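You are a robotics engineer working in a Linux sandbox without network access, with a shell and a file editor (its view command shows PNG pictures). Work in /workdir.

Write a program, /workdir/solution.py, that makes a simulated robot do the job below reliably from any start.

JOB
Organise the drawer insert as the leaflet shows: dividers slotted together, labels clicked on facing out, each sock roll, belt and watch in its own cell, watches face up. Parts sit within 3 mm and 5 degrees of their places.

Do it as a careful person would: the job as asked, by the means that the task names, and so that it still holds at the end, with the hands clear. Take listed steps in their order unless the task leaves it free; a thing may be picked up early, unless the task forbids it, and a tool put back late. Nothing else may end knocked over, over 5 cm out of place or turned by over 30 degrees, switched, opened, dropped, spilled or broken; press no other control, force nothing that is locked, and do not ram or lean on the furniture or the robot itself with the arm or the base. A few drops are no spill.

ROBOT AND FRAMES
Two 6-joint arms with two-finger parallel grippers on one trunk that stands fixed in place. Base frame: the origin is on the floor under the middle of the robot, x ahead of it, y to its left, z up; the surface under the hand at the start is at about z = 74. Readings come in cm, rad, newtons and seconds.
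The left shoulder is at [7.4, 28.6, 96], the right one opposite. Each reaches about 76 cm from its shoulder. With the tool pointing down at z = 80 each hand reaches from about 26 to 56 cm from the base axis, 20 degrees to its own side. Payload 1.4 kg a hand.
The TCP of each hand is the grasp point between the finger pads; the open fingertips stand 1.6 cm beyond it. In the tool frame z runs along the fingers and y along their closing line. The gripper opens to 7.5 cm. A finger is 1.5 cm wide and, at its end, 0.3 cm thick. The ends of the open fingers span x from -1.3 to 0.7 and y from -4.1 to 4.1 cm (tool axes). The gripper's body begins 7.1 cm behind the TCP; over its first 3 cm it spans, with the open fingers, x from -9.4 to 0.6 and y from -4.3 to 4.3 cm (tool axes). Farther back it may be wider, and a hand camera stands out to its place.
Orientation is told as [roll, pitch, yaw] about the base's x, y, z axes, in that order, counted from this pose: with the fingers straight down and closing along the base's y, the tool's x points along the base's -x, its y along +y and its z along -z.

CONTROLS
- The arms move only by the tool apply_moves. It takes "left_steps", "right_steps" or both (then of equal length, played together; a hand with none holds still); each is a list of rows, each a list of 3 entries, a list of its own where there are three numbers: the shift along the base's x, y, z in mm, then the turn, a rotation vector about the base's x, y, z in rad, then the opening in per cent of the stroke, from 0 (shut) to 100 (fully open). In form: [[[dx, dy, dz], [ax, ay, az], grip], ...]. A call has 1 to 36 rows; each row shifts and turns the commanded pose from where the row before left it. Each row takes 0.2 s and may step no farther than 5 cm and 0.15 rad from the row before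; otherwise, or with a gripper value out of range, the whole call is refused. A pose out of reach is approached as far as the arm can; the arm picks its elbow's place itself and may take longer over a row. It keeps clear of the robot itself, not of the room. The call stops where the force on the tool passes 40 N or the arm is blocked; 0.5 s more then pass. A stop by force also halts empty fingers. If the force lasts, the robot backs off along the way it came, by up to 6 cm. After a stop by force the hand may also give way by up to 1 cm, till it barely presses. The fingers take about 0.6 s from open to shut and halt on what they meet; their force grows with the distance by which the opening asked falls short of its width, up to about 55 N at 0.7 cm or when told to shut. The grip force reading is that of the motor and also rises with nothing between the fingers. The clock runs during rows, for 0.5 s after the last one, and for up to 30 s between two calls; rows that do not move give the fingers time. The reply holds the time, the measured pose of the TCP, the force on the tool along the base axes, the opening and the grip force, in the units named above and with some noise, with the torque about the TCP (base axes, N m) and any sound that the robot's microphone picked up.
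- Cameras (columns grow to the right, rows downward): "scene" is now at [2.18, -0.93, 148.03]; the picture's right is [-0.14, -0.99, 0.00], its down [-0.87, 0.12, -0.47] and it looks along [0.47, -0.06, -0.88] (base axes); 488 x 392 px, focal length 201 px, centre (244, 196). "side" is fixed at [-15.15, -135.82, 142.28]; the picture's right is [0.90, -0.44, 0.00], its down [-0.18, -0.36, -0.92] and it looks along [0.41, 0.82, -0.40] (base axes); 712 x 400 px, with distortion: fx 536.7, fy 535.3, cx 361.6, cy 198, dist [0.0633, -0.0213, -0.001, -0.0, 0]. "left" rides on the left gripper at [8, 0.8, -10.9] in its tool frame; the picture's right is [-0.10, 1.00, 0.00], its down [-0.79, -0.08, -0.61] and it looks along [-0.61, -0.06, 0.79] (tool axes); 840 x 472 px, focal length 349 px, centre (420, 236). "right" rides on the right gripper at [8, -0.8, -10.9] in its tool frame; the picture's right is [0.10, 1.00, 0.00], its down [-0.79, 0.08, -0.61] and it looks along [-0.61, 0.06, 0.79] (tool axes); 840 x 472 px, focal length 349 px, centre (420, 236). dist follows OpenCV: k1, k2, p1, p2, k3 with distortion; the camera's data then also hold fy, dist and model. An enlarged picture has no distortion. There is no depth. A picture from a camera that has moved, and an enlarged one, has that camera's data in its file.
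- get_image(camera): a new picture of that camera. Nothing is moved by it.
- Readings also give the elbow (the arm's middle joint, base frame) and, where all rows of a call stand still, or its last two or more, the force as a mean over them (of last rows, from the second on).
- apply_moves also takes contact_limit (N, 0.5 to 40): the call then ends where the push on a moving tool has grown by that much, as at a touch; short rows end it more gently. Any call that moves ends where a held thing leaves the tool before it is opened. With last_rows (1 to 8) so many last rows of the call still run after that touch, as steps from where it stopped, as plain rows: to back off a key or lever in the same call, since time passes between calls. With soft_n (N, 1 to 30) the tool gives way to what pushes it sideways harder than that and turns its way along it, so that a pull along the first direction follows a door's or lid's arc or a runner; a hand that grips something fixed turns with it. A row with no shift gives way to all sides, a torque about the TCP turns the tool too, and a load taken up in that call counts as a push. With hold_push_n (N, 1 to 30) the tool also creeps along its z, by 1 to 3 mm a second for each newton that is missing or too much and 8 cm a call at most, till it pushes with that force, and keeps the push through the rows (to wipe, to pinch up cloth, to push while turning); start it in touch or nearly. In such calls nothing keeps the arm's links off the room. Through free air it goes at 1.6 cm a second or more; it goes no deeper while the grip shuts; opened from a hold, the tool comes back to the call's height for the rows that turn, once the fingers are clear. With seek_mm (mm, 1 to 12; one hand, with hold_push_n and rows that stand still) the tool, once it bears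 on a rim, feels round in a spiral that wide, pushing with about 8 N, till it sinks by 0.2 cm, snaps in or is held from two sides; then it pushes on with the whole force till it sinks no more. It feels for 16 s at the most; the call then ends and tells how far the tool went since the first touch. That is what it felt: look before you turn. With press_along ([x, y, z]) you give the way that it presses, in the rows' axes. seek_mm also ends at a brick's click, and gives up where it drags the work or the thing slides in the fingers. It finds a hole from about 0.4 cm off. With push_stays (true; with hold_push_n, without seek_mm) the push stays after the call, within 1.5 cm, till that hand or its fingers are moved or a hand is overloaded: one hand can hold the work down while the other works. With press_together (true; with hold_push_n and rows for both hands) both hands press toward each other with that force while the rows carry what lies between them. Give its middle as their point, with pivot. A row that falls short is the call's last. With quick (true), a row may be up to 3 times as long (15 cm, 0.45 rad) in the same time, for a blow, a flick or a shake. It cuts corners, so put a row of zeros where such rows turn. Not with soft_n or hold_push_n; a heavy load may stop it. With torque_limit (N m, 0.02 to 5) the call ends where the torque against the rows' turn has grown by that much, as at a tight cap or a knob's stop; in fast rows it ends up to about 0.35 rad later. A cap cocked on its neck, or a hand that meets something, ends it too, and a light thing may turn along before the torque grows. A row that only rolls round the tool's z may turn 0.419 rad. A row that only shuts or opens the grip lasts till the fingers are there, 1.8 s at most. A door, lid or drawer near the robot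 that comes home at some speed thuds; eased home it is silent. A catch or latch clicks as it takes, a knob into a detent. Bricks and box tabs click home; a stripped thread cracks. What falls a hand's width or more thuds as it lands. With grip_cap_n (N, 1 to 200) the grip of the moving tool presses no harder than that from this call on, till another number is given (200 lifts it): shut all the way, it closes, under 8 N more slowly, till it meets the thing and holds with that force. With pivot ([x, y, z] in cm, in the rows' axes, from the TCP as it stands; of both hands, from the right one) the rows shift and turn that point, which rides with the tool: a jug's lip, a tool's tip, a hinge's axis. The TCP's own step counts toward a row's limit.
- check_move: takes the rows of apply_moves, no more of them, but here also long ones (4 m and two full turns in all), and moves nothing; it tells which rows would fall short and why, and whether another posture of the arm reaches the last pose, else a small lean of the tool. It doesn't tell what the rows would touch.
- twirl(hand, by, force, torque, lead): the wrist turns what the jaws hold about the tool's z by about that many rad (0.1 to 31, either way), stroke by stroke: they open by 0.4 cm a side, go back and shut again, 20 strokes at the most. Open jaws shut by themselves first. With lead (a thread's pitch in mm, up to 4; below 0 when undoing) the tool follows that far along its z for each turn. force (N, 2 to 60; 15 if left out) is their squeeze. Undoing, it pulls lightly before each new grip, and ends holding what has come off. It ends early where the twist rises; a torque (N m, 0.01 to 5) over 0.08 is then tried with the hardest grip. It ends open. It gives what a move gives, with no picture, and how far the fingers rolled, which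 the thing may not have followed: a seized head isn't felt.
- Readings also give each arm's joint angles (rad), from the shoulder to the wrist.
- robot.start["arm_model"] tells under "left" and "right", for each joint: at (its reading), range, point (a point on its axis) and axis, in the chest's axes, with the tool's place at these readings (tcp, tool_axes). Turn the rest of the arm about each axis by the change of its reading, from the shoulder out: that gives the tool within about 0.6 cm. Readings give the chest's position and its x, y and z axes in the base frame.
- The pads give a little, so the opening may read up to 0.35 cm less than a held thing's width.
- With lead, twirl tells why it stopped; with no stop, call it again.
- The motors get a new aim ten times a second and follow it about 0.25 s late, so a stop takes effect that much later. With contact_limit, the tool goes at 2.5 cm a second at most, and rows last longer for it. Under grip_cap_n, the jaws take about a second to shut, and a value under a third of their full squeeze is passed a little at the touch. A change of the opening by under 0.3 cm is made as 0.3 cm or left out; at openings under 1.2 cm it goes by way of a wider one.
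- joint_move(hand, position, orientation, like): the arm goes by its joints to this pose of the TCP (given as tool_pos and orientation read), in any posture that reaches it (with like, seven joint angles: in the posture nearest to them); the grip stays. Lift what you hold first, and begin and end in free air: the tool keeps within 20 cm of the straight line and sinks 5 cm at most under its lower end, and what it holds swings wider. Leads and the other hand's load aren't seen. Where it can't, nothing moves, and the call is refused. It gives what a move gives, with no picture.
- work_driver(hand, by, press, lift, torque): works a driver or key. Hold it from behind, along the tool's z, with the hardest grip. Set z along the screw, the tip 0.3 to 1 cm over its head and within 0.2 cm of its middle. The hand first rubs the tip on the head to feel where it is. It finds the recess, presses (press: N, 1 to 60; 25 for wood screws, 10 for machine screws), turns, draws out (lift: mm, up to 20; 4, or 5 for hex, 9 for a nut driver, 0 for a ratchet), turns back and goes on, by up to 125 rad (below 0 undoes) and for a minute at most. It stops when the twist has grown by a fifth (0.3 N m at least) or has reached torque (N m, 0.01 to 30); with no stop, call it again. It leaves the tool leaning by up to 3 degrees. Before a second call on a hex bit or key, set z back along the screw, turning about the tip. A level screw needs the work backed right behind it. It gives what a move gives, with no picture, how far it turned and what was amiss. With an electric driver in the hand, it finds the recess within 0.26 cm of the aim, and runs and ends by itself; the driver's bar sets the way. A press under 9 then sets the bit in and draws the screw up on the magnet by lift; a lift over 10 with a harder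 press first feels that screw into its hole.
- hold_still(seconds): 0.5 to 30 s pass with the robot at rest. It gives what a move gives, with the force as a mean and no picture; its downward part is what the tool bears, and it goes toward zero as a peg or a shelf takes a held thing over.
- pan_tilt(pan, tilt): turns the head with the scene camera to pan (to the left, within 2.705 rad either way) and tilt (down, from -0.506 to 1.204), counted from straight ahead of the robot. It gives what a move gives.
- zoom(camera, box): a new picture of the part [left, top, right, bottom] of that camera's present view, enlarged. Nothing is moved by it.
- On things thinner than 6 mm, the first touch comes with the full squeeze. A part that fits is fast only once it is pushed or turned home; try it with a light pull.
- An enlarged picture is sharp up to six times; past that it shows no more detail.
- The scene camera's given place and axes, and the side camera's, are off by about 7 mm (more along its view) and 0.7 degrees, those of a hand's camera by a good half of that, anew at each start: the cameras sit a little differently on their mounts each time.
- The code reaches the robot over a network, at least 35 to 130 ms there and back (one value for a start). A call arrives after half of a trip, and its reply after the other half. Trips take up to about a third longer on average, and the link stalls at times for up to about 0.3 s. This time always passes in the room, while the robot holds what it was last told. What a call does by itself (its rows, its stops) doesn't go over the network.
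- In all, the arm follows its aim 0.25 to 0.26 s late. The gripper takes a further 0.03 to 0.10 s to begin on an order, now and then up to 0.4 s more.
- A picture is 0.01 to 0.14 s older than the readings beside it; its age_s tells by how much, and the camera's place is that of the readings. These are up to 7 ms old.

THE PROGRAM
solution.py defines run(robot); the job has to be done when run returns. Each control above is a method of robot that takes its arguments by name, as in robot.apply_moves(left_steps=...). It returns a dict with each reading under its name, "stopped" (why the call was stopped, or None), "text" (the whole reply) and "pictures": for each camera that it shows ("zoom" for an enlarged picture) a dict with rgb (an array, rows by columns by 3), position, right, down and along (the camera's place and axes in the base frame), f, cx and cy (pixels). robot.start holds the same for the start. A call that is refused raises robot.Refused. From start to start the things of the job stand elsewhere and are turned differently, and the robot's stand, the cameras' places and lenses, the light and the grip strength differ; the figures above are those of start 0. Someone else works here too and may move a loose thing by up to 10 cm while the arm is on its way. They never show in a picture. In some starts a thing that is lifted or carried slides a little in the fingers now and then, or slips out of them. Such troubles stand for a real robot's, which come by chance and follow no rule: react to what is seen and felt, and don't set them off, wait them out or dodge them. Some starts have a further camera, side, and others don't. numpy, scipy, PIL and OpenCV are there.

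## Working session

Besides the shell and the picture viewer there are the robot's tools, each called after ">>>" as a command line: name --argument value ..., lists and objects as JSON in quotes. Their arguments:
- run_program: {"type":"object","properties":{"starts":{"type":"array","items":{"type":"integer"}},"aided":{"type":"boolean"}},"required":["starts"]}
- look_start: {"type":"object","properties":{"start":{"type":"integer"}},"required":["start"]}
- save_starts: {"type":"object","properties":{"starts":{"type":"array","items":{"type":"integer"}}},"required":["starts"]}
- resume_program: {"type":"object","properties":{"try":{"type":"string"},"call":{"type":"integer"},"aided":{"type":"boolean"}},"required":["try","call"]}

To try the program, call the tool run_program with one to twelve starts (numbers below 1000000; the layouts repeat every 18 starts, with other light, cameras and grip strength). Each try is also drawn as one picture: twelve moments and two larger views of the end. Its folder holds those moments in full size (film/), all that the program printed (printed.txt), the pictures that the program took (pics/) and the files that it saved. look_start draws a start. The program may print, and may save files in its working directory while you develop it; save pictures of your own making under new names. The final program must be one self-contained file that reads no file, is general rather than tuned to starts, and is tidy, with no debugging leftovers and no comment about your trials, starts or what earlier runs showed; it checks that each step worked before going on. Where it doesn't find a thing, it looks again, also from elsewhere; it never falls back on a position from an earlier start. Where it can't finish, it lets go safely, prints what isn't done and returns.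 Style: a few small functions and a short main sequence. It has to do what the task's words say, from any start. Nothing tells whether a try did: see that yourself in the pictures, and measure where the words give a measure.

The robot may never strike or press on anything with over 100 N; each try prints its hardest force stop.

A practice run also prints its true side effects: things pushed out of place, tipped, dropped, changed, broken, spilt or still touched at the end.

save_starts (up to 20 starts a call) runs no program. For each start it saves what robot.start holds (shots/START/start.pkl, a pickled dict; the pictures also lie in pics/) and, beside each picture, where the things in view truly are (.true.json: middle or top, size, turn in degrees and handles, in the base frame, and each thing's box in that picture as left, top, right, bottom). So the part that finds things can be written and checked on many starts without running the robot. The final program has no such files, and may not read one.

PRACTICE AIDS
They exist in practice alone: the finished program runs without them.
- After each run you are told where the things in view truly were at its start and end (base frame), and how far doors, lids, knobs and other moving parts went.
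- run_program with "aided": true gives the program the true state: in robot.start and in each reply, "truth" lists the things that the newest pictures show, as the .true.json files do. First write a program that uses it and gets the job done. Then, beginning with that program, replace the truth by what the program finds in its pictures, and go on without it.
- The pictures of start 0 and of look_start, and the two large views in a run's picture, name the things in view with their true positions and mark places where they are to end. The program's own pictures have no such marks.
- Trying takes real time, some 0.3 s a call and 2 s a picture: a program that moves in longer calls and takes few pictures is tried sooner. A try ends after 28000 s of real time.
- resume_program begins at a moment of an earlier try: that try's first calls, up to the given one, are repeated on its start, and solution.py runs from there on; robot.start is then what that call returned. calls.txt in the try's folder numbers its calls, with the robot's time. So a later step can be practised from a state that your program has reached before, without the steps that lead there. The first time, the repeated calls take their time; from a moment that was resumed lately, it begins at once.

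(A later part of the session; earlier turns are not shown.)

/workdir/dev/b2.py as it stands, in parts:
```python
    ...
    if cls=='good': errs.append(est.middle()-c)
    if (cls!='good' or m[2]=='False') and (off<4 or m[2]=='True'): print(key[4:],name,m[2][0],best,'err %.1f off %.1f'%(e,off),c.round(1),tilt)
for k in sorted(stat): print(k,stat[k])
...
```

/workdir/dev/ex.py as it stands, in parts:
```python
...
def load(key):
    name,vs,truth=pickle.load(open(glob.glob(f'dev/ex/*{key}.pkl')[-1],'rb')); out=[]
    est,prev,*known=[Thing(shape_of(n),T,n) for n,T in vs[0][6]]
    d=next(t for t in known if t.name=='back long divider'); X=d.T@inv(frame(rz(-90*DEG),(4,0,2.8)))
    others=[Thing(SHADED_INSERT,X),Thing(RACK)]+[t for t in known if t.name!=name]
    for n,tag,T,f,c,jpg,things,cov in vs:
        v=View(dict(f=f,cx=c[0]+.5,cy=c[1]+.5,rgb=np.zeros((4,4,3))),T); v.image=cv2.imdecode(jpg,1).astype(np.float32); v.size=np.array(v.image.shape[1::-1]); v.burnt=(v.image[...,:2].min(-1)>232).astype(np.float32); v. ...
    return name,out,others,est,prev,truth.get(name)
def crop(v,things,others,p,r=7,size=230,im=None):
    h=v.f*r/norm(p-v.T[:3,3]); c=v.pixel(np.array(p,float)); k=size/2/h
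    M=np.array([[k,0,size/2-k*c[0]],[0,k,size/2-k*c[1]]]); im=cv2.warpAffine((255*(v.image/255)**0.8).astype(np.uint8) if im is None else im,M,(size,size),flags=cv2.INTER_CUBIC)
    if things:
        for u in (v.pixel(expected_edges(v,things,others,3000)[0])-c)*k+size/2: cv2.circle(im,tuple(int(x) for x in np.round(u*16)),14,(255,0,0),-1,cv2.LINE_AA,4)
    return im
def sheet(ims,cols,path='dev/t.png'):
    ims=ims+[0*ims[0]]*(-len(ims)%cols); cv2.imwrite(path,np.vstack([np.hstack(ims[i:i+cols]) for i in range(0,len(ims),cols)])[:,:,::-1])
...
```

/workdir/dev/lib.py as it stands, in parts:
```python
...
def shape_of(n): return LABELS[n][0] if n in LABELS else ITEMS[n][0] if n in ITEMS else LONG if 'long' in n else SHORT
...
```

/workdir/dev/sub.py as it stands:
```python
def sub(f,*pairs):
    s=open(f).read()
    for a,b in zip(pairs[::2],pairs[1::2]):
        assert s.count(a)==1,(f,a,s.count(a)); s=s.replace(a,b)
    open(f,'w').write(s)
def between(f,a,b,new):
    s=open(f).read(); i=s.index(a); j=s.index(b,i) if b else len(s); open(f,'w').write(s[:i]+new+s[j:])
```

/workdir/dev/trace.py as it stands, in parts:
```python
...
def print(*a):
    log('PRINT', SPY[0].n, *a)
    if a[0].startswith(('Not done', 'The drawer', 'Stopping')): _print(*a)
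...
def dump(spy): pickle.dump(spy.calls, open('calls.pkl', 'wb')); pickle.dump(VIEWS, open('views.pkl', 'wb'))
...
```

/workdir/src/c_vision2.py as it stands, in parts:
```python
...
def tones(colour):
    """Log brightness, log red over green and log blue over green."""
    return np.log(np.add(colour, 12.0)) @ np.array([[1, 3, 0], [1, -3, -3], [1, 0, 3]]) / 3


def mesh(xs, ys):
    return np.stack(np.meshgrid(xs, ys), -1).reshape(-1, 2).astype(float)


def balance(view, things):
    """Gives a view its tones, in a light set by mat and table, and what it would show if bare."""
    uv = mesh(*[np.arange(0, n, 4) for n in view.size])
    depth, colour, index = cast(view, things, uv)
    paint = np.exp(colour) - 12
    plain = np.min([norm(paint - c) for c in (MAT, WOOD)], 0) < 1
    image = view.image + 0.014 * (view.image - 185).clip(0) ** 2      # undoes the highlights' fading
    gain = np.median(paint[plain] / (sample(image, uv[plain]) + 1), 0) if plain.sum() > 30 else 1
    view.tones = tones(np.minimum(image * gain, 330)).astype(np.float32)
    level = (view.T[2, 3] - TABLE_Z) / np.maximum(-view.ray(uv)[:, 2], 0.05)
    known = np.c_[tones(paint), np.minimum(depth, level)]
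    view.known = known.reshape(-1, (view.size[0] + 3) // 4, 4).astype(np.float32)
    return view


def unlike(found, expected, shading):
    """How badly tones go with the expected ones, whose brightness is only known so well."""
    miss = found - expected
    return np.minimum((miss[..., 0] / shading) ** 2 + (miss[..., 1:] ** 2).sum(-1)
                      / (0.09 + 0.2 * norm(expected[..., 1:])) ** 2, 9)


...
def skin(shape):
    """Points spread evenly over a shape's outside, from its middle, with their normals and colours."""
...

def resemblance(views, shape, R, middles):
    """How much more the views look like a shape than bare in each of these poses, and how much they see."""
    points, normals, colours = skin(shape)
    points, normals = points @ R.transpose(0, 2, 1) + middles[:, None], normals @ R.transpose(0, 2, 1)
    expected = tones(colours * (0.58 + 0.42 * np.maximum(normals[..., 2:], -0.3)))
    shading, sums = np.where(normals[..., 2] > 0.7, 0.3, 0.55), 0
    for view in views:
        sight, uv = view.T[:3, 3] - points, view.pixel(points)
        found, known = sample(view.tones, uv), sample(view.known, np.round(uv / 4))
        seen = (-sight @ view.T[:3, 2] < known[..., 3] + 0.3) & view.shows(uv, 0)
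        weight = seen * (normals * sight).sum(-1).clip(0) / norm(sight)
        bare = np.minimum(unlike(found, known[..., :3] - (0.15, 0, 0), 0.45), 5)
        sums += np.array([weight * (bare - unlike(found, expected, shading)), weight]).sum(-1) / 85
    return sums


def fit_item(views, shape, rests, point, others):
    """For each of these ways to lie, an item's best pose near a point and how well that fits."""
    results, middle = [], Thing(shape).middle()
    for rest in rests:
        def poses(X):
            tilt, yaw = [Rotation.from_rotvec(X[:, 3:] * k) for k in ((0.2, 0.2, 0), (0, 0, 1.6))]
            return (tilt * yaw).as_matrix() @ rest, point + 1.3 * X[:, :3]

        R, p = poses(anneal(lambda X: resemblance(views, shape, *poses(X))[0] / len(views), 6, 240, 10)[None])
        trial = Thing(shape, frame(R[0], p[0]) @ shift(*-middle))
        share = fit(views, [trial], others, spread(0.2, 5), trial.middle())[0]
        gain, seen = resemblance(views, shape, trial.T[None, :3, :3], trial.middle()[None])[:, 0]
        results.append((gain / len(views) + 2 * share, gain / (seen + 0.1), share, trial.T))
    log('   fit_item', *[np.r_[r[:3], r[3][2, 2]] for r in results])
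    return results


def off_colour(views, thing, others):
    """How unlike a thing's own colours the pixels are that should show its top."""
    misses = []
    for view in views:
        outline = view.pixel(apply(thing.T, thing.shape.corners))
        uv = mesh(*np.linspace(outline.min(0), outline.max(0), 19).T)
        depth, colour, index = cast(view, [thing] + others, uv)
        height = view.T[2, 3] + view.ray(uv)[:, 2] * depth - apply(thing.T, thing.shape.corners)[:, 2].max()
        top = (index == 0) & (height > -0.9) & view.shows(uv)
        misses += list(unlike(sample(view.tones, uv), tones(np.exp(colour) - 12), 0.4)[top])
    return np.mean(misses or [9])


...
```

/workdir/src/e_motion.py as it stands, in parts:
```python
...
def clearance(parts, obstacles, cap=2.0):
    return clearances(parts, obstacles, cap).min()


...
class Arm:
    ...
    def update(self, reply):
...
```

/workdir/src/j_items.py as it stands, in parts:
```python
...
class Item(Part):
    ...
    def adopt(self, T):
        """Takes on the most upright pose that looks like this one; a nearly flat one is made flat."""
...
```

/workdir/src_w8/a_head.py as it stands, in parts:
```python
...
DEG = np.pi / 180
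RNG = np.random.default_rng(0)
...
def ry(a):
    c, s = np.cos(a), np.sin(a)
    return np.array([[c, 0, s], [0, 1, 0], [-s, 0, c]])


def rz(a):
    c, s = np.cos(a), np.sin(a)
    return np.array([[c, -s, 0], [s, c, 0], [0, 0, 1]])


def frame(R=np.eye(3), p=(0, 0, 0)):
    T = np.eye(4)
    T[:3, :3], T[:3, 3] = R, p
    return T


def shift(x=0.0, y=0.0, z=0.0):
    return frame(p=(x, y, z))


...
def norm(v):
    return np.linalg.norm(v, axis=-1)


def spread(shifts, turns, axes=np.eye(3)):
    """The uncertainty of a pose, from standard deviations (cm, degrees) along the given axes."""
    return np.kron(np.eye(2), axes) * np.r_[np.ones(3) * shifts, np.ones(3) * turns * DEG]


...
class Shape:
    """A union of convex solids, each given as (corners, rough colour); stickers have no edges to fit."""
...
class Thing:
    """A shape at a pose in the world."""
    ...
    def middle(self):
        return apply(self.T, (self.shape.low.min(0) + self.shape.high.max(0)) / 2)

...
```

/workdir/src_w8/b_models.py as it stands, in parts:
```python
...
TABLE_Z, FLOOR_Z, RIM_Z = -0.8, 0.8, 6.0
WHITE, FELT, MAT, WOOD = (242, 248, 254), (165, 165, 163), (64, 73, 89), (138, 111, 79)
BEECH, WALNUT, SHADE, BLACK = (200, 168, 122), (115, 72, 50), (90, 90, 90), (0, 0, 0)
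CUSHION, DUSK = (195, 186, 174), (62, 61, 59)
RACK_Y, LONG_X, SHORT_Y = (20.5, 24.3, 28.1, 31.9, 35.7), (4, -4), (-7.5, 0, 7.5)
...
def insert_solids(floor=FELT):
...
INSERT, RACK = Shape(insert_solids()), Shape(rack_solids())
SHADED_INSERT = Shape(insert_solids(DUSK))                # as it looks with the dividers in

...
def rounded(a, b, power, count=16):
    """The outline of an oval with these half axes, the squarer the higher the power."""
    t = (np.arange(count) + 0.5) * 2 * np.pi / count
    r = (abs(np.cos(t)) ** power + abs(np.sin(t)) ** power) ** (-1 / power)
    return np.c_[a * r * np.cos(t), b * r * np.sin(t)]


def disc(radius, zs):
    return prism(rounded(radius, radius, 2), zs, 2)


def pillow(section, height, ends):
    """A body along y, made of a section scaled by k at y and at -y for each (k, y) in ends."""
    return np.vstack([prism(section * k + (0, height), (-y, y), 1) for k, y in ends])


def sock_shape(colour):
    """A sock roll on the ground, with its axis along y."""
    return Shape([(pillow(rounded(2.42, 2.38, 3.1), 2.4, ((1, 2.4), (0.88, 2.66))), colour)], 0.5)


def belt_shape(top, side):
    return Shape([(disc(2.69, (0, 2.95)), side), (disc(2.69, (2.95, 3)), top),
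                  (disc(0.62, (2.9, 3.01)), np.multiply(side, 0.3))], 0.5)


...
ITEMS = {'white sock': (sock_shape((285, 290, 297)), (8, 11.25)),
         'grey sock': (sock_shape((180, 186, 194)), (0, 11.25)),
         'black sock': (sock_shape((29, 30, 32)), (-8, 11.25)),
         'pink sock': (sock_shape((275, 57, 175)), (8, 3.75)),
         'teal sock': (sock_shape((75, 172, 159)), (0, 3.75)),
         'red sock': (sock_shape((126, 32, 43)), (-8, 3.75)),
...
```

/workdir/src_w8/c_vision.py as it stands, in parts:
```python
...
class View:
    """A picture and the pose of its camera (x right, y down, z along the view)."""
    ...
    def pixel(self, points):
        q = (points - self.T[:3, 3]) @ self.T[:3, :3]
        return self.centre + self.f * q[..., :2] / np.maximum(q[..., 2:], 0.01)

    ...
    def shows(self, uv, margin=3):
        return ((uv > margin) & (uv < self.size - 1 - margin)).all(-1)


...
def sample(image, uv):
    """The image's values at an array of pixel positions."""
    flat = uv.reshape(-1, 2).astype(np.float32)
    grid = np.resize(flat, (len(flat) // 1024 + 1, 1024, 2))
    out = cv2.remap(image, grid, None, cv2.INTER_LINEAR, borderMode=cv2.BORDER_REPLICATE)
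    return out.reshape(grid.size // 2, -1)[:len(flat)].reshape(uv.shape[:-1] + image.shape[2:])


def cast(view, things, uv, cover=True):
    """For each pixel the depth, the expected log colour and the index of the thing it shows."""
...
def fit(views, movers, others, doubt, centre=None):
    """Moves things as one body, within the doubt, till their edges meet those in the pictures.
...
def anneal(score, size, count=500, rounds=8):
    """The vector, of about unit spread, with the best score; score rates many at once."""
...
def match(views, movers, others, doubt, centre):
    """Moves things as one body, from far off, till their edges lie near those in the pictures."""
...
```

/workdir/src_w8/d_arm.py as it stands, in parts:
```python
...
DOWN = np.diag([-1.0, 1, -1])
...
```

View /workdir/dev/t.png

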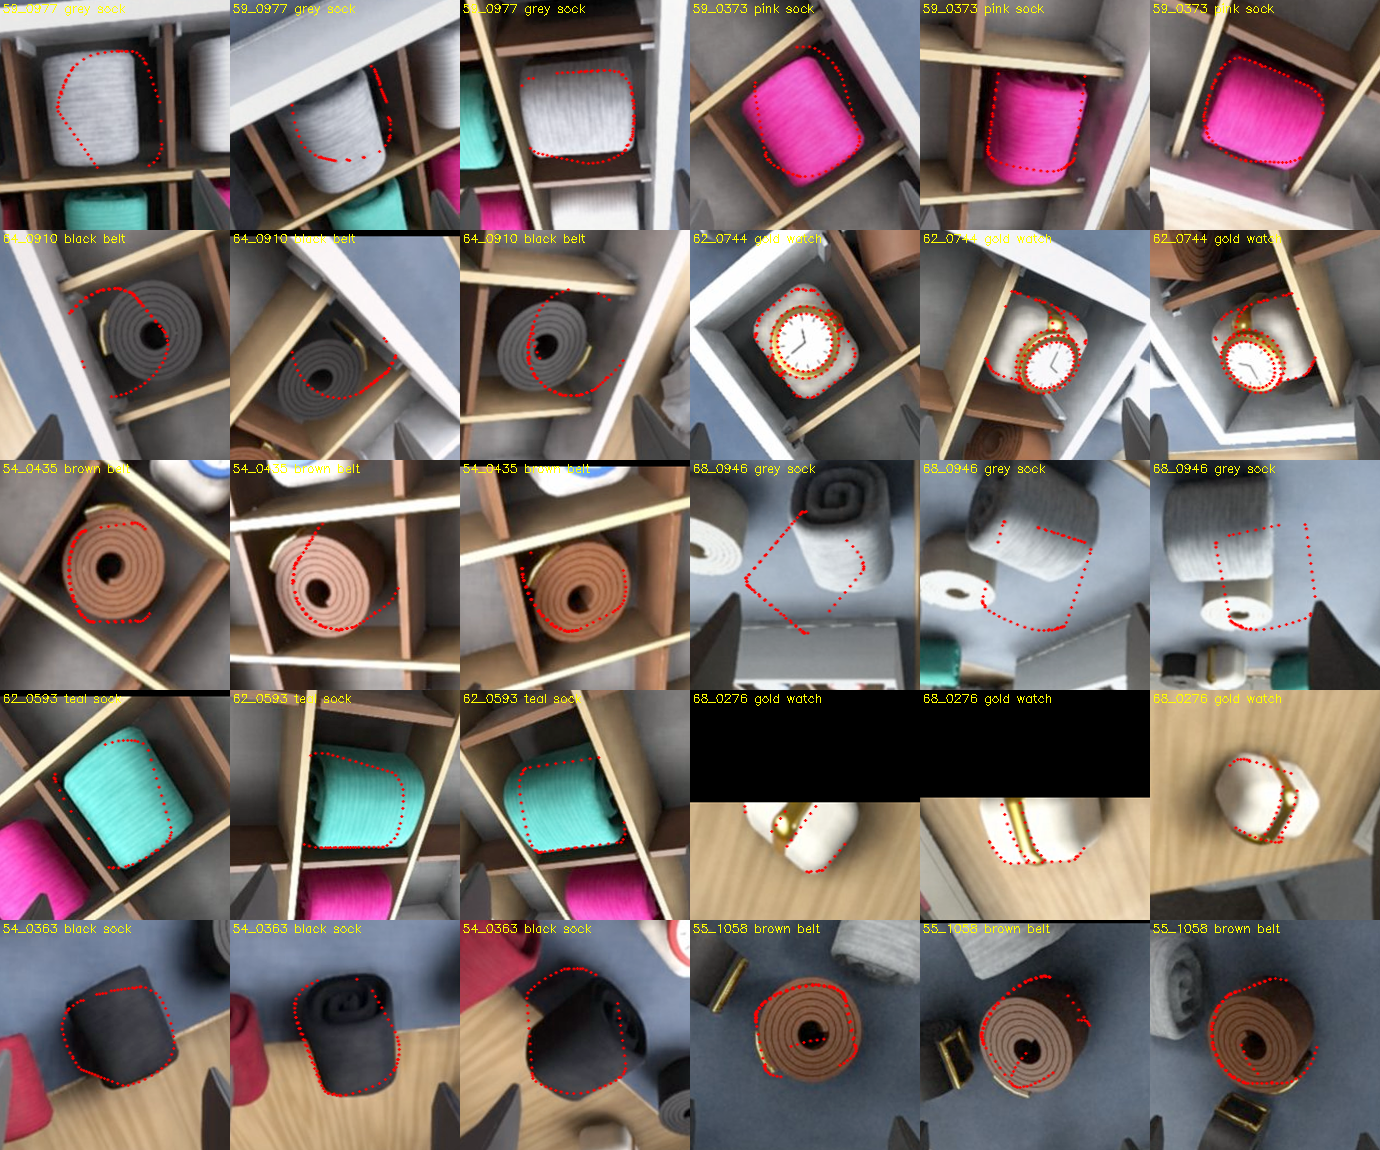

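```bash
cd /workdir; cat > dev/b3.py <<'EOF'
__name__='x'; exec(open('/workdir/dev/ex.py').read())
seen=set(); keys=[]
for f in sorted(glob.glob('dev/ex/*.pkl')):
    name,vs,truth=pickle.load(open(f,'rb')); key=f[7:-4]; prev=Thing(shape_of(name),vs[0][6][1][1])
    if name not in truth: k=(key[:6],name,tuple((prev.middle()[:2]/3).round())); cls='notruth'
    else:
        c,yaw,tilt=truth[name]; off=norm((prev.middle()-c)[:2]); cls='far' if off>5 else 'flat' if tilt==0 and c[2]<3.4 else 'tipped'; k=(key[:6],name,tuple(c.round()),cls)
    if k in seen: continue
    seen.add(k); keys.append((key,name,cls,len(vs)))
pickle.dump(keys,open('dev/exkeys.pkl','wb'))
import collections; print(collections.Counter((k[1].split()[1],k[2]) for k in keys), collections.Counter(k[3] for k in keys))
print(' '.join(k[0][4:] for k in keys if k[2]=='tipped'))
EOF
timeout 200 python dev/b3.py; cat > dev/b4.py <<'EOF'
__name__='x'; exec(open('/workdir/dev/ex.py').read())
keys=pickle.load(open('dev/exkeys.pkl','rb')); ims=[]
for key,name,cls,_ in keys:
    if cls!='tipped': continue
    name,vs,others,est,prev,tr=load(key); im=crop(vs[0],[],others,tr[0],5.5,170); cv2.putText(im,'%s t%d z%.1f'%(key[4:],tr[2],tr[0][2]),(2,12),0,0.4,(255,255,0),1); ims.append(im)
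sheet(ims[:48],8)
EOF
timeout 300 python dev/b4.py
```

```text
Counter({('sock', 'flat'): 87, ('watch', 'notruth'): 49, ('belt', 'flat'): 38, ('sock', 'tipped'): 19, ('watch', 'flat'): 18, ('watch', 'tipped'): 7, ('belt', 'tipped'): 5, ('watch', 'far'): 4, ('sock', 'far'): 4, ('belt', 'far'): 3}) Counter({3: 234})
54_0390 54_0416 54_1096 55_0373 55_0724 56_0819 57_0275 57_0529 57_1081 59_0655 60_1091 61_0836 62_0414 62_0437 62_0622 64_0564 64_0611 64_0647 64_0812 64_1130 64_1166 65_0531 65_0653 65_0910 65_0920 66_0300 66_0331 66_0712 68_0289 68_0323 68_0667
```

View /workdir/dev/t.png

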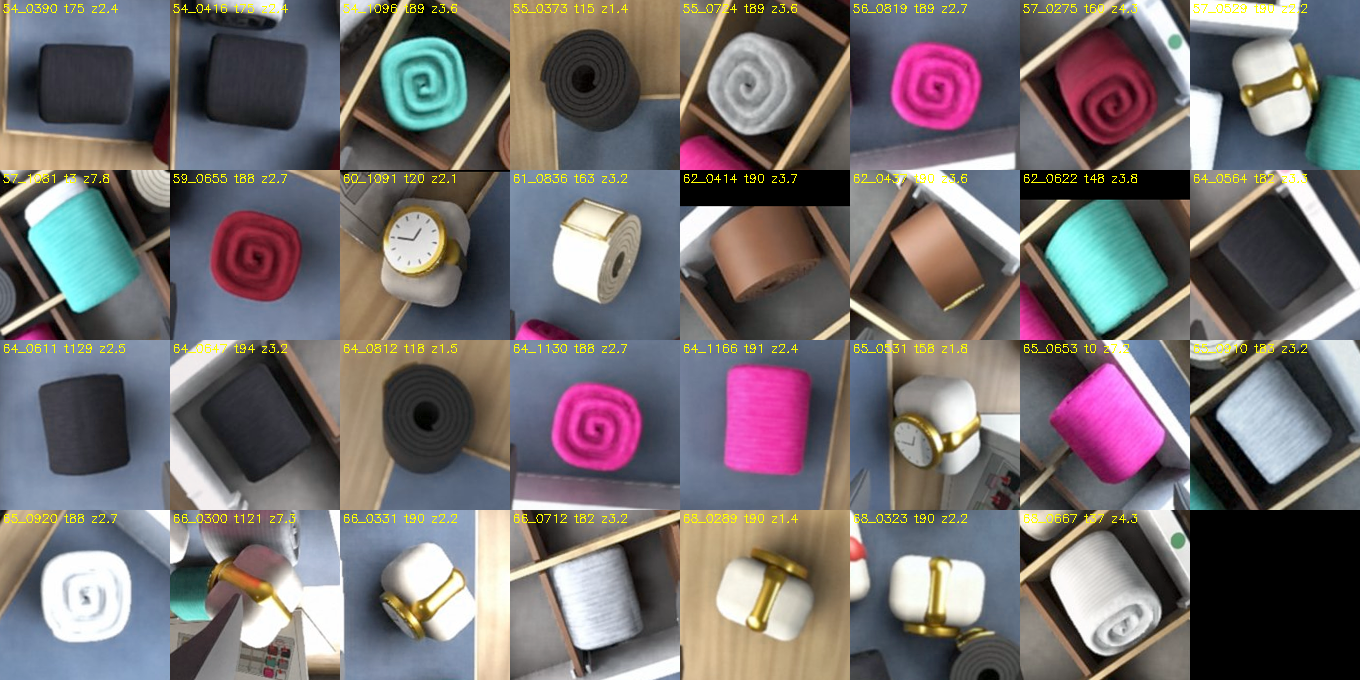

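```bash
cd /workdir; cat > dev/b5.py <<'EOF'
__name__='x'; exec(open('/workdir/dev/ex.py').read())
kind=sys.argv[1]
keys=[k for k in pickle.load(open('dev/exkeys.pkl','rb')) if k[2]=='flat' and kind in k[1]][::2 if kind=='sock' else 1]
cases=[]
for key,*_ in keys:
    name,vs,others,est,prev,tr=load(key)
    for v in vs: v.tones=v.known=None; v.image=v.image.astype(np.uint8); v.burnt=v.burnt.astype(np.uint8)
    others=[t for t in others if t.name not in ITEMS or norm(t.middle()-tr[0])<13]
    cases.append((name,vs,others,tr))
def test(make,floor):
    ins=Shape(insert_solids(floor)); out={}
    for name,vs,others,(c,yaw,_) in cases:
        sh=make(name); lev=min((TABLE_Z,0,FLOOR_Z),key=lambda z:abs(c[2]-Thing(sh).middle()[2]-z))
        t=Thing(sh,frame(rz((yaw+90)*DEG),(*c[:2],lev))); o=[Thing(ins,others[0].T)]+others[1:]
        for v in vs: v.image=v.image.astype(np.float32); v.burnt=v.burnt.astype(np.float32)
        s=fit(vs,[t],o,spread([.1,.1,0.03],[0,0,1.5]),t.middle())[0]
        for v in vs: v.image=v.image.astype(np.uint8); v.burnt=v.burnt.astype(np.uint8)
        out.setdefault((name.split()[0],'cell' if lev>0 else 'mat'),[]).append((s,norm(t.T[:2,3]-c[:2])))
    al=np.vstack(list(out.values()))
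    return '%.3f err %.2f | '%tuple(al.mean(0))+' '.join('%s/%s %.2f'%(k[0],k[1][0],np.mean(v,0)[0]) for k,v in sorted(out.items()))
col=lambda n,k=0: ITEMS[n][0].solids[k][1]
exec(open(sys.argv[2]).read())
EOF
cat > /tmp/v1.py <<'EOF'
def S(a,b,p,y1,k,y2): return lambda n: Shape([(pillow(rounded(a,b,p),2.4,((1,y1),(k,y2))),col(n))],0.5)
print('base',test(S(2.42,2.38,3.1,2.4,.88,2.66),DUSK),flush=True)
for P in [(2.42,2.38,3.1,2.4,.88,2.66),(2.42,2.33,3.1,2.4,.92,2.71),(2.38,2.35,3.1,2.4,.9,2.74),(2.4,2.37,2.7,2.45,.9,2.72),(2.34,2.34,3.1,2.45,.9,2.7),(2.38,2.35,3.5,2.45,.9,2.7)]: print(P,test(S(*P),(28,28,28)),flush=True)
EOF
cat > /tmp/v2.py <<'EOF'
def S(r,h): return lambda n: Shape([(disc(r,(0,2.95)),col(n)),(disc(r,(2.95,3)),col(n,1)),(disc(h,(2.9,3.01)),col(n,2))],0.5)
print('base',test(S(2.69,.62),DUSK),flush=True)
for P in [(2.69,.62),(2.63,.62),(2.63,.7),(2.57,.7),(2.63,.78)]: print(P,test(S(*P),(24,24,24)),flush=True)
EOF
(timeout 550 python dev/b5.py sock /tmp/v1.py > /tmp/o1.txt 2>&1 &  timeout 550 python dev/b5.py belt /tmp/v2.py > /tmp/o2.txt 2>&1; wait); cat /tmp/o1.txt /tmp/o2.txt
```

```text
base 0.674 err 0.07 | black/c 0.52 black/m 0.65 grey/c 0.74 grey/m 0.65 pink/c 0.70 pink/m 0.69 red/c 0.55 red/m 0.69 teal/c 0.73 teal/m 0.64 white/c 0.78 white/m 0.69
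(2.42, 2.38, 3.1, 2.4, 0.88, 2.66) 0.680 err 0.07 | black/c 0.59 black/m 0.65 grey/c 0.74 grey/m 0.65 pink/c 0.68 pink/m 0.69 red/c 0.58 red/m 0.69 teal/c 0.73 teal/m 0.64 white/c 0.78 white/m 0.69
(2.42, 2.33, 3.1, 2.4, 0.92, 2.71) 0.737 err 0.06 | black/c 0.64 black/m 0.67 grey/c 0.85 grey/m 0.68 pink/c 0.66 pink/m 0.72 red/c 0.60 red/m 0.82 teal/c 0.81 teal/m 0.68 white/c 0.88 white/m 0.80
(2.38, 2.35, 3.1, 2.4, 0.9, 2.74) 0.703 err 0.07 | black/c 0.64 black/m 0.71 grey/c 0.79 grey/m 0.67 pink/c 0.65 pink/m 0.75 red/c 0.54 red/m 0.82 teal/c 0.79 teal/m 0.66 white/c 0.75 white/m 0.77
(2.4, 2.37, 2.7, 2.45, 0.9, 2.72) 0.721 err 0.06 | black/c 0.66 black/m 0.75 grey/c 0.83 grey/m 0.67 pink/c 0.65 pink/m 0.71 red/c 0.54 red/m 0.81 teal/c 0.80 teal/m 0.69 white/c 0.82 white/m 0.75
(2.34, 2.34, 3.1, 2.45, 0.9, 2.7) 0.680 err 0.09 | black/c 0.73 black/m 0.70 grey/c 0.72 grey/m 0.65 pink/c 0.65 pink/m 0.69 red/c 0.55 red/m 0.72 teal/c 0.73 teal/m 0.67 white/c 0.74 white/m 0.67
(2.38, 2.35, 3.5, 2.45, 0.9, 2.7) 0.707 err 0.06 | black/c 0.69 black/m 0.65 grey/c 0.77 grey/m 0.66 pink/c 0.67 pink/m 0.75 red/c 0.51 red/m 0.76 teal/c 0.79 teal/m 0.65 white/c 0.82 white/m 0.77
base 0.660 err 0.10 | black/c 0.45 black/m 0.67 brown/c 0.78 brown/m 0.66 cream/c 0.74 cream/m 0.69
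(2.69, 0.62) 0.692 err 0.10 | black/c 0.62 black/m 0.67 brown/c 0.79 brown/m 0.66 cream/c 0.74 cream/m 0.69
(2.63, 0.62) 0.635 err 0.10 | black/c 0.62 black/m 0.62 brown/c 0.72 brown/m 0.59 cream/c 0.63 cream/m 0.69
(2.63, 0.7) 0.604 err 0.10 | black/c 0.59 black/m 0.58 brown/c 0.67 brown/m 0.56 cream/c 0.61 cream/m 0.65
(2.57, 0.7) 0.572 err 0.11 | black/c 0.56 black/m 0.46 brown/c 0.57 brown/m 0.55 cream/c 0.64 cream/m 0.64
(2.63, 0.78) 0.596 err 0.10 | black/c 0.58 black/m 0.58 brown/c 0.65 brown/m 0.54 cream/c 0.62 cream/m 0.66
```

```bash
cd /workdir; cat > /tmp/e4.py <<'EOF'
exec(open('dev/sub.py').read())
sub('src/b_models.py',"(195, 186, 174), (62, 61, 59)","(195, 186, 174), (26, 26, 26)",
"rounded(2.42, 2.38, 3.1), 2.4, ((1, 2.4), (0.88, 2.66))","rounded(2.42, 2.35, 3), 2.4, ((1, 2.42), (0.92, 2.71))",
"""    return Shape([(disc(2.69, (0, 2.95)), side), (disc(2.69, (2.95, 3)), top),
                  (disc(0.62, (2.9, 3.01)), np.multiply(side, 0.3))], 0.5)""",
"""    return Shape([(disc(2.7, (0, 2.95)), side), (disc(2.7, (2.95, 3)), top),
                  (disc(0.58, (-0.01, 3.01)), np.multiply(side, 0.3))], 0.5)""",
"# as it looks with the dividers in","# as it looks around the things in its cells")
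sub('src/c_vision2.py',"""    level = (view.T[2, 3] - TABLE_Z)""","""    paint[norm(paint - DUSK) < 1] *= 2.5                              # an empty cell's floor is lighter
    level = (view.T[2, 3] - TABLE_Z)""")
between('src/c_vision2.py','def resemblance','def off_colour(','''def resemblance(views, shape, R, middles):
    """For a shape in each of these poses: how unlike it the views are, how unlike bare, and its area."""
    points, normals, colours = skin(shape)
    points, normals = points @ R.transpose(0, 2, 1) + middles[:, None], normals @ R.transpose(0, 2, 1)
    expected = tones(colours * (0.58 + 0.42 * np.maximum(normals[..., 2:], -0.3)))
    shading, sums = np.where(normals[..., 2] > 0.7, 0.35, 0.7), 0
    for view in views:
        sight = view.T[:3, 3] - points
        weight = (normals * sight).sum(-1) / norm(sight)
        k = np.nonzero(weight > 0.1)
        uv = view.pixel(points[k])
        found, known = sample(view.tones, uv), sample(view.known, np.round(uv / 4))
        weight = weight[k] * (-sight[k] @ view.T[:3, 2] < known[:, 3] + 0.3) * view.shows(uv, 0)
        bare = np.minimum(unlike(found, known[:, :3], np.where(found[:, 0] < known[:, 0], 1.1, 0.4)), 5)
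        terms = unlike(found, expected[k], shading[k]), bare, 1
        sums += np.array([np.bincount(k[0], weight * term, len(R)) for term in terms])
    return sums / 85 / len(views)


def relief(things, point):
    """A function that tells how high these things stand at places around a point."""
    view = View({'f': 2000, 'cx': 70, 'cy': 70, 'rgb': np.zeros((140, 140, 3))}, frame(DOWN, (*point[:2], 300)))
    depth = cast(view, things, mesh(range(140), range(140)))[0]
    heights = np.maximum(300 - depth, TABLE_Z).reshape(140, 140).astype(np.float32)
    return lambda xy: sample(heights, view.pixel(np.insert(xy, 2, 4, axis=-1)).round())


def fit_item(views, shape, rests, point, others):
    """An item's best poses near a point, flat or leaning on each of these sides, and how well they fit."""
    results, middle, heights = [], Thing(shape).middle(), relief(others, point)

    def poses(X):
        tilt, yaw = [Rotation.from_rotvec(X[:, 2:] * k) for k in ((lean, lean, 0), (0, 0, 1.6))]
        R, xy = (tilt * yaw).as_matrix() @ rest, point[:2] + 1.5 * X[:, :2]
        body = skin(shape)[0] @ R.transpose(0, 2, 1)
        return R, np.c_[xy, (heights(xy[:, None] + 0.88 * body[..., :2]) - body[..., 2]).max(1)]

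    def score(X):
        R, middles = poses(X)
        own, bare, _ = resemblance(views, shape, R, middles)
        return bare - own - 0.1 * middles[:, 2] - 0.02 * norm(X[:, :2]) ** 2

    for lean, rest in itertools.product((0, 0.35), rests):
        R, p = poses(anneal(score, 5, 140)[None])
        for afar in (0, 1, 1):
            trial, free = Thing(shape, frame(R[0], p[0]) @ shift(*-middle)), np.sign(lean) + 0.15
            if afar:
                match(views, [trial], others, spread([0.4, 0.4, 0.3 * free], [8 * free, 8 * free, 12]), p[0])
            share = fit(views, [trial], others, spread([0.2, 0.2, 0.2 * free], [5 * free, 5 * free, 5]), p[0])[0]
            own, bare, area = resemblance(views, shape, trial.T[None, :3, :3], trial.middle()[None])[:, 0]
            results.append((lean, rest[2, 2], afar, share, own, bare, area, clearance([trial], others), off_colour(views, trial, others), trial.T))
    return results


''')
EOF
python /tmp/e4.py; cat > dev/b6.py <<'EOF'
__name__='x'; exec(open('/workdir/dev/ex.py').read())
keys=pickle.load(open('dev/exkeys.pkl','rb')); part,tag=int(sys.argv[1]),sys.argv[2]
sel=eval('lambda key,name,cls,i: '+(sys.argv[3] if len(sys.argv)>3 else 'True'))
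keys=[k for i,k in enumerate(keys) if sel(*k[:3],i)][part::2]; out={}; t0=time.time()
for key,name,cls,_ in keys:
    name,vs,others,est,prev,tr=load(key)
    rests=Item.SIDES[:1]+([Item.SIDES[k] for k in (1,2,4)] if 'watch' in name else Item.SIDES[-1:])
    out[key]=(name,cls,tr,prev.T,fit_item(vs,prev.shape,rests,prev.middle(),others))
    pickle.dump(out,open(f'/tmp/fi_{tag}_{part}.pkl','wb'))
print(len(out),time.time()-t0)
EOF
cat > dev/b6.sh <<'EOF'
cd /workdir; export OMP_NUM_THREADS=1 OPENBLAS_NUM_THREADS=1
timeout 3000 python dev/b6.py 0 "$@" & timeout 3000 python dev/b6.py 1 "$@"; wait
EOF
chmod +x dev/b6.sh; dev/b6.sh a "cls!='flat' or i%2==0"
```

```text
Still running in the background as job /tmp/bash_jobs.1000/cdbb1997be53 (pid 5177).
```

```bash
cd /workdir; for s in 56 62 65; do grep -B5 -A9 "^PRINT.*not seated" runs/029_start$s/log.txt | grep -v "^look\|^TROUBLE" | sed 's/array//g' | cut -c1-190; echo; done
```

```text
  measure front long divider (0.55, ([ 0.01, -0.03, -0.02]), ([ 0.1,  0.2, -0. ])) (0.47, ([ 0.01, -0.02, -0.03]), ([-0. ,  0.2, -0.1]))
  slotted [-0.01  0.04  0.76 -0.01 -0.05  0.82]
  measure front long divider (0.43, ([ 0.01,  0.03, -0.07]), ([-1.2,  0. , -0.6])) (0.28, ([ 0.04,  0.04, -0.98]), ([-0.1,  0.1, -0.1]))
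PRINT 130 front long divider: it is not seated
  insert 0.87 [-0.01 -0.02 -0.01]
  measure front long divider (0.67, ([-0.05,  0.03,  0.1 ]), ([ 0.8, -0. ,  0.4])) (0.45, ([-0.04,  0.  , -0.18]), ([-0.4, -0. ,  0.5]))
checkpoint front_long_divider 143
MOVE right short divider 143 left 0.4 from [ 2.  28.1  2. ] [yaw -0 lean 17] to [ 0.  -7.5  2.8] [yaw -0 lean 17] slot_divider t 324.2

  measure front long divider (0.8, ([-0.  ,  0.03,  0.01]), ([-0. ,  0.2, -0.1])) (0.7, ([-0.  ,  0.04, -0.03]), ([-0.1,  0.1, -0. ]))
  slotted [ 0.07  0.01  0.83  0.07 -0.08  0.89]
  measure front long divider (0.67, ([ 0.03, -0.07, -0.26]), ([-0.2, -0. ,  0. ])) (0.39, ([-0.01, -0.12, -2.58]), ([-1.8,  0. , -0.2]))
PRINT 132 front long divider: it is not seated
  insert 0.85 [-0.   -0.01  0.02]
  measure front long divider (0.64, ([-0.09,  0.01,  0.31]), ([ 0.3,  0. , -0. ])) (0.38, ([-0.09,  0.01, -0.2 ]), ([ 0.3, -0. , -0. ]))
checkpoint front_long_divider 144
MOVE right short divider 144 left 0.4 from [ 2.  28.1  2. ] [yaw -0 lean 10] to [ 0.  -7.5  2.8] [yaw -0 lean 10] slot_divider t 326.0

  measure back long divider (0.71, ([-0. , -0.1, -0. ]), ([-0.1,  0. , -0.2])) (0.61, ([-0.  , -0.11, -0.01]), ([-0.1,  0. , -0.1]))
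  slotted [-0.01 -0.06  0.86 -0.01 -0.04  0.91]
  measure back long divider (0.57, ([ 0.06,  0.01, -0.17]), ([ 0.9, -0. ,  0.5])) (0.32, ([ 0.08, -0.02, -0.5 ]), ([-0.5,  0.1,  0.8]))
PRINT 96 back long divider: it is not seated
  insert 0.85 [ 0.02 -0.    0.  ]
  measure back long divider (0.57, ([-0.11, -0.01,  0.21]), ([-0.5,  0. , -0.2])) (0.49, ([-0.1 , -0.01, -0.31]), ([-0.7,  0. , -0.3]))
checkpoint back_long_divider 109
MOVE front long divider 109 left 0.4 from [ 2.  24.3  2. ] [yaw -0 lean 10] to [-4.   0.   2.8] [yaw -90 lean 10] slot_divider t 252.5
```

```bash
cd /workdir; cat /tmp/bash_jobs.1000/cdbb1997be53/std*; cat > dev/b7.py <<'EOF'
__name__='x'; exec(open('/workdir/dev/ex.py').read())
import collections
out={}
for tag in sys.argv[1].split(','):
  for f in glob.glob(f'/tmp/fi_{tag}_*.pkl'): out.update(pickle.load(open(f,'rb')))
def merit(r):
    lean,up,afar,share,own,bare,area,clear,off,T=r
    return share+0.04*(bare-own)-0.02*own/(area+.01)-0.5*max(0,abs(clear)-0.2)-0.05*(lean>0)-0.03*(up<0.9)
if len(sys.argv)>2 and sys.argv[2].endswith('.py'): exec(open(sys.argv[2]).read())
stat=collections.Counter(); good=[]; best={}
for key,(name,cls,tr,T0,res) in sorted(out.items()):
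    r=best[key]=max(res,key=merit); it=Item(name,shape_of(name),None); it.adopt(r[-1])
    line='%s %s %s m%.2f s%.2f own%.1f gain%.1f a%.1f cl%.1f off%.1f tilt%.0f'%(key[4:],name,cls,merit(r),r[3],r[4]/(r[6]+.01),r[5]-r[4],r[6],r[7],r[8],it.tilt())
    if tr is None:
        if 'nt' in sys.argv: print(line)
        continue
    e=norm(it.middle()-tr[0]); ok=e<0.45 and (cls!='flat' or it.tilt()<12); stat[cls,ok]+=1
    if ok: good.append((merit(r),r[3],r[4]/r[6],r[5]-r[4],r[8],e))
    else:
        alt=[q for q in res if norm(Thing(it.shape,q[-1]).middle()-tr[0])<0.3]
        print(line,'err %.1f'%e,'| alt',' m%.2f s%.2f'%max((merit(q),q[3]) for q in alt) if alt else None)
print(stat); print(np.percentile(good,[0,5,50,95,100],axis=0))
ims=[]
for key in sorted(out):
    if key[4:] in sys.argv or 'ntpic' in sys.argv and out[key][1]=='notruth':
        name,vs,others,est,prev,tr=load(key); t=Thing(est.shape,best[key][-1])
        for v in vs[:1 if 'ntpic' in sys.argv else 3]:
            im=crop(v,[t],others,t.middle(),*((5.5,170) if 'ntpic' in sys.argv else (7,220))); cv2.putText(im,key[4:]+' %.2f'%merit(best[key]),(2,12),0,0.4,(255,255,0),1); ims.append(im)
if ims: sheet(ims,8 if 'ntpic' in sys.argv else 6)
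EOF
timeout 300 python dev/b7.py a ntpic
```

```text
80 864.8358926773071
80 915.0526361465454
59_0290 gold watch far m0.24 s0.30 own3.1 gain1.3 a0.8 cl-0.0 off4.4 tilt70 err 9.0 | alt None
59_1159 black belt far m0.30 s0.37 own1.7 gain0.4 a0.7 cl-0.0 off2.4 tilt77 err 2.0 | alt None
60_0470 black sock flat m0.61 s0.61 own1.4 gain0.8 a0.9 cl0.0 off1.2 tilt0 err 0.6 | alt  m0.61 s0.58
61_1089 brown belt far m0.18 s0.30 own3.8 gain-0.9 a0.9 cl-0.1 off3.6 tilt0 err 75.5 | alt None
62_0622 teal sock tipped m0.82 s0.82 own2.4 gain2.4 a0.9 cl0.0 off1.7 tilt42 err 0.8 | alt None
65_0462 gold watch far m-0.01 s0.23 own4.2 gain-2.3 a0.9 cl0.2 off1.7 tilt107 err 15.7 | alt None
65_0531 gold watch tipped m0.12 s0.20 own3.2 gain1.8 a1.0 cl0.2 off3.0 tilt126 err 4.5 | alt None
65_1188 white sock far m0.09 s0.35 own5.6 gain-2.3 a0.9 cl-0.1 off6.0 tilt48 err 59.7 | alt None
66_0300 gold watch tipped m0.29 s0.38 own4.1 gain0.6 a0.8 cl0.0 off5.9 tilt179 err 10.9 | alt None
66_0712 grey sock tipped m0.12 s0.24 own4.0 gain-1.0 a0.8 cl0.0 off5.3 tilt0 err 6.7 | alt None
66_0753 grey sock far m-0.32 s0.00 own2.3 gain2.8 a1.0 cl0.9 off3.0 tilt48 err 46.7 | alt None
68_0946 grey sock flat m0.23 s0.29 own2.1 gain0.2 a1.1 cl-0.1 off1.7 tilt87 err 0.8 | alt None
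Counter({('flat', np.True_): 67, ('tipped', True): 27, ('far', np.False_): 6, ('far', True): 5, ('tipped', np.False_): 4, ('flat', np.False_): 2})
[[ 0.2   0.4   0.41 -1.39  0.24  0.01]
 [ 0.45  0.52  0.91 -0.08  0.8   0.03]
 [ 0.74  0.71  1.91  1.9   1.53  0.09]
 [ 0.95  0.93  3.19  3.73  2.67  0.26]
 [ 1.06  0.98  3.85  4.62  3.16  0.34]]
```

View /workdir/dev/t.png

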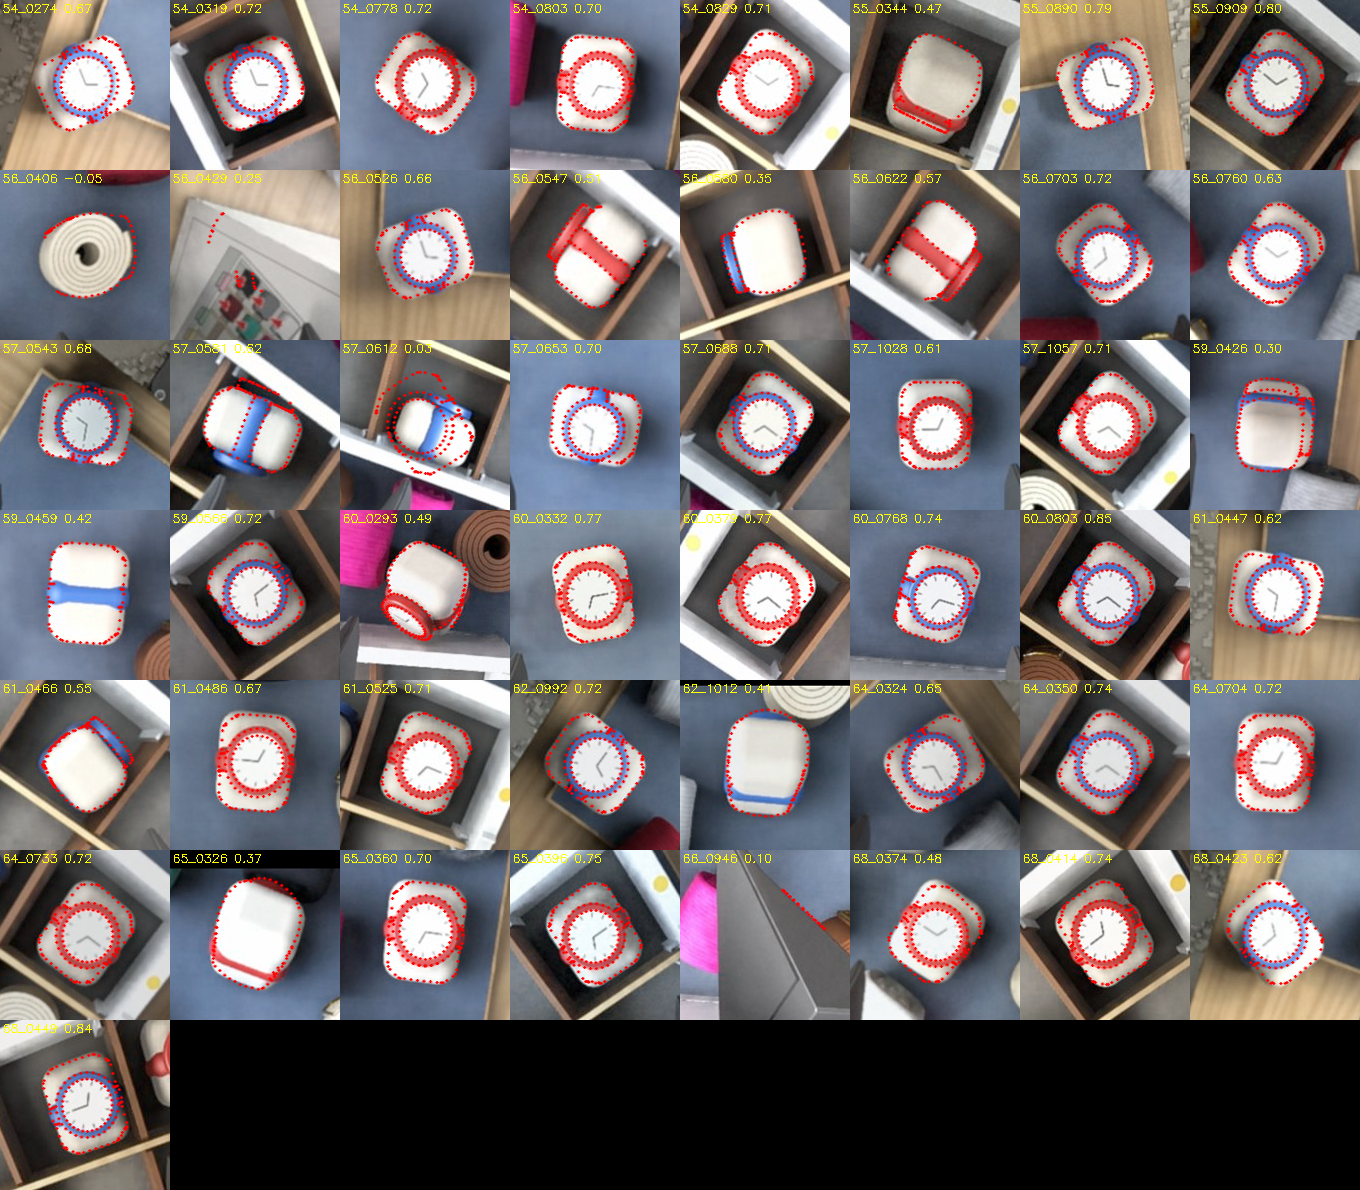

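```bash
cd /workdir; cat > dev/b8.py <<'EOF'
sys_argv=None
import sys; A=sys.argv; sys.argv=['x','a']
import io,contextlib
with contextlib.redirect_stdout(io.StringIO()): exec(open('/workdir/dev/b7.py').read())
cases=[]; up=0
for key,r in sorted(best.items()):
    name=out[key][0]
    if 'watch' not in name or merit(r)<0.33: continue
    if r[-1][2,2]>0.9:
        up+=1
        if up%6: continue
    name,vs,others,est,prev,tr=load(key); t=Thing(est.shape,r[-1]); others=[o for o in others if o.name not in ITEMS or norm(o.middle()-t.middle())<11]
    res=[]
    for a in (0,90,180,270):
        u=Thing(t.shape,t.T@shift(z=2.05)@frame(ry(a*DEG))@shift(z=-2.05)); res.append((fit(vs,[u],others,spread(.2,4),u.middle())[0],u.T))
    if r[-1][2,2]<0.9: print(key,np.array([q[0] for q in res]))
    for v in vs: v.tones=v.known=None
    cases.append((name,vs,others,max(res,key=lambda q:q[0])[1]))
def make(P,colour):
    a,b,pw,y1,k2,y2,k3,y3,sa,sb,sw,z0,R,r,zc=P; sec=rounded(a,b,pw,12)
    return Shape([(pillow(sec,zc,((1,y1),(k2,y2),(k3,y3))),CUSHION),(pillow(rounded(sa,sb,pw,12),sb-0.02,((1,sw),)),colour),(disc(R,(z0,4.43)),colour),(disc(r,(4.3,4.45)),WHITE)],0.5)
def test(P):
    global RNG; RNG=np.random.default_rng(0); S={n:make(P,ITEMS[n][0].solids[1][1]) for n in ITEMS if 'watch' in n}; o=[[],[]]
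    for name,vs,others,T in cases:
        t=Thing(S[name],T); o[int(T[2,2]<0.9)].append(fit(vs,[t],others,spread(.06,1.5),t.middle())[0])
    return np.array([np.mean(x) for x in o])
P=np.array([2.12,1.88,3.5,1.75,.92,2.28,.68,2.6,2.2,2.0,.44,3.9,1.78,1.45,1.94]); D=np.array([.06,.06,.5,.2,.03,.08,.07,.05,.06,.05,.06,.08,.04,.04,.05])
s=test(P); print(len(cases),s,flush=True)
for rnd in range(2):
  for i in range(len(P)):
    for sg in (1,-1):
        Q=P.copy(); Q[i]+=sg*D[i]; q=test(Q)
        if q.sum()>s.sum()+0.003: P,s=Q,q; print(P,s,flush=True); break
EOF
OMP_NUM_THREADS=1 timeout 570 python dev/b8.py > /tmp/o.txt 2>&1; cat /tmp/o.txt | cut -c1-150
```

```text
029_55_0344 [0.54 0.45 0.45 0.44]
029_56_0547 [0.7  0.49 0.5  0.32]
029_56_0580 [0.52 0.38 0.41 0.31]
029_56_0622 [0.71 0.41 0.52 0.26]
029_57_0581 [0.67 0.57 0.63 0.36]
029_59_0459 [0.5  0.4  0.35 0.4 ]
029_60_0293 [0.56 0.36 0.37 0.37]
029_61_0466 [0.6  0.39 0.46 0.48]
029_62_1012 [0.54 0.49 0.4  0.33]
029_65_0326 [0.48 0.34 0.32 0.32]
029_66_0331 [0.57 0.46 0.44 0.31]
029_68_0289 [0.42 0.41 0.31 0.28]
029_68_0323 [0.45 0.4  0.26 0.27]
20 [0.66 0.55]
[2.18 1.88 3.5  1.75 0.92 2.28 0.68 2.6  2.2  2.   0.44 3.9  1.78 1.45 1.94] [0.67 0.57]
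[2.18 1.88 4.   1.75 0.92 2.28 0.68 2.6  2.2  2.   0.44 3.9  1.78 1.45 1.94] [0.66 0.58]
[2.18 1.88 4.   1.95 0.92 2.28 0.68 2.6  2.2  2.   0.44 3.9  1.78 1.45 1.94] [0.68 0.59]
[2.18 1.88 4.   1.95 0.95 2.28 0.68 2.6  2.2  2.   0.44 3.9  1.78 1.45 1.94] [0.7  0.58]
[2.18 1.88 4.   1.95 0.95 2.28 0.75 2.6  2.2  2.   0.44 3.9  1.78 1.45 1.94] [0.71 0.58]
[2.18 1.88 4.   1.95 0.95 2.28 0.75 2.6  2.2  2.05 0.44 3.9  1.78 1.45 1.94] [0.71 0.59]
[2.18 1.88 4.   1.95 0.95 2.28 0.75 2.6  2.2  2.05 0.5  3.9  1.78 1.45 1.94] [0.72 0.58]
[2.18 1.88 4.   1.95 0.95 2.28 0.75 2.6  2.2  2.05 0.5  3.82 1.78 1.45 1.94] [0.72 0.59]
[2.18 1.82 4.   1.95 0.95 2.28 0.75 2.6  2.2  2.05 0.5  3.82 1.78 1.45 1.94] [0.73 0.6 ]
[2.18 1.82 4.   2.15 0.95 2.28 0.75 2.6  2.2  2.05 0.5  3.82 1.78 1.45 1.94] [0.73 0.6 ]
[2.18 1.82 4.   2.15 0.95 2.28 0.75 2.65 2.2  2.05 0.5  3.82 1.78 1.45 1.94] [0.73 0.6 ]
[2.18 1.82 4.   2.15 0.95 2.28 0.75 2.65 2.2  2.05 0.5  3.82 1.78 1.45 1.99] [0.73 0.61]
```

```bash
cd /workdir; timeout 300 python dev/b7.py a 57_0581 59_0459 65_0326 68_0323 68_0289 59_0426 57_0612 65_0531 >/dev/null
```

```text
(no output)
```

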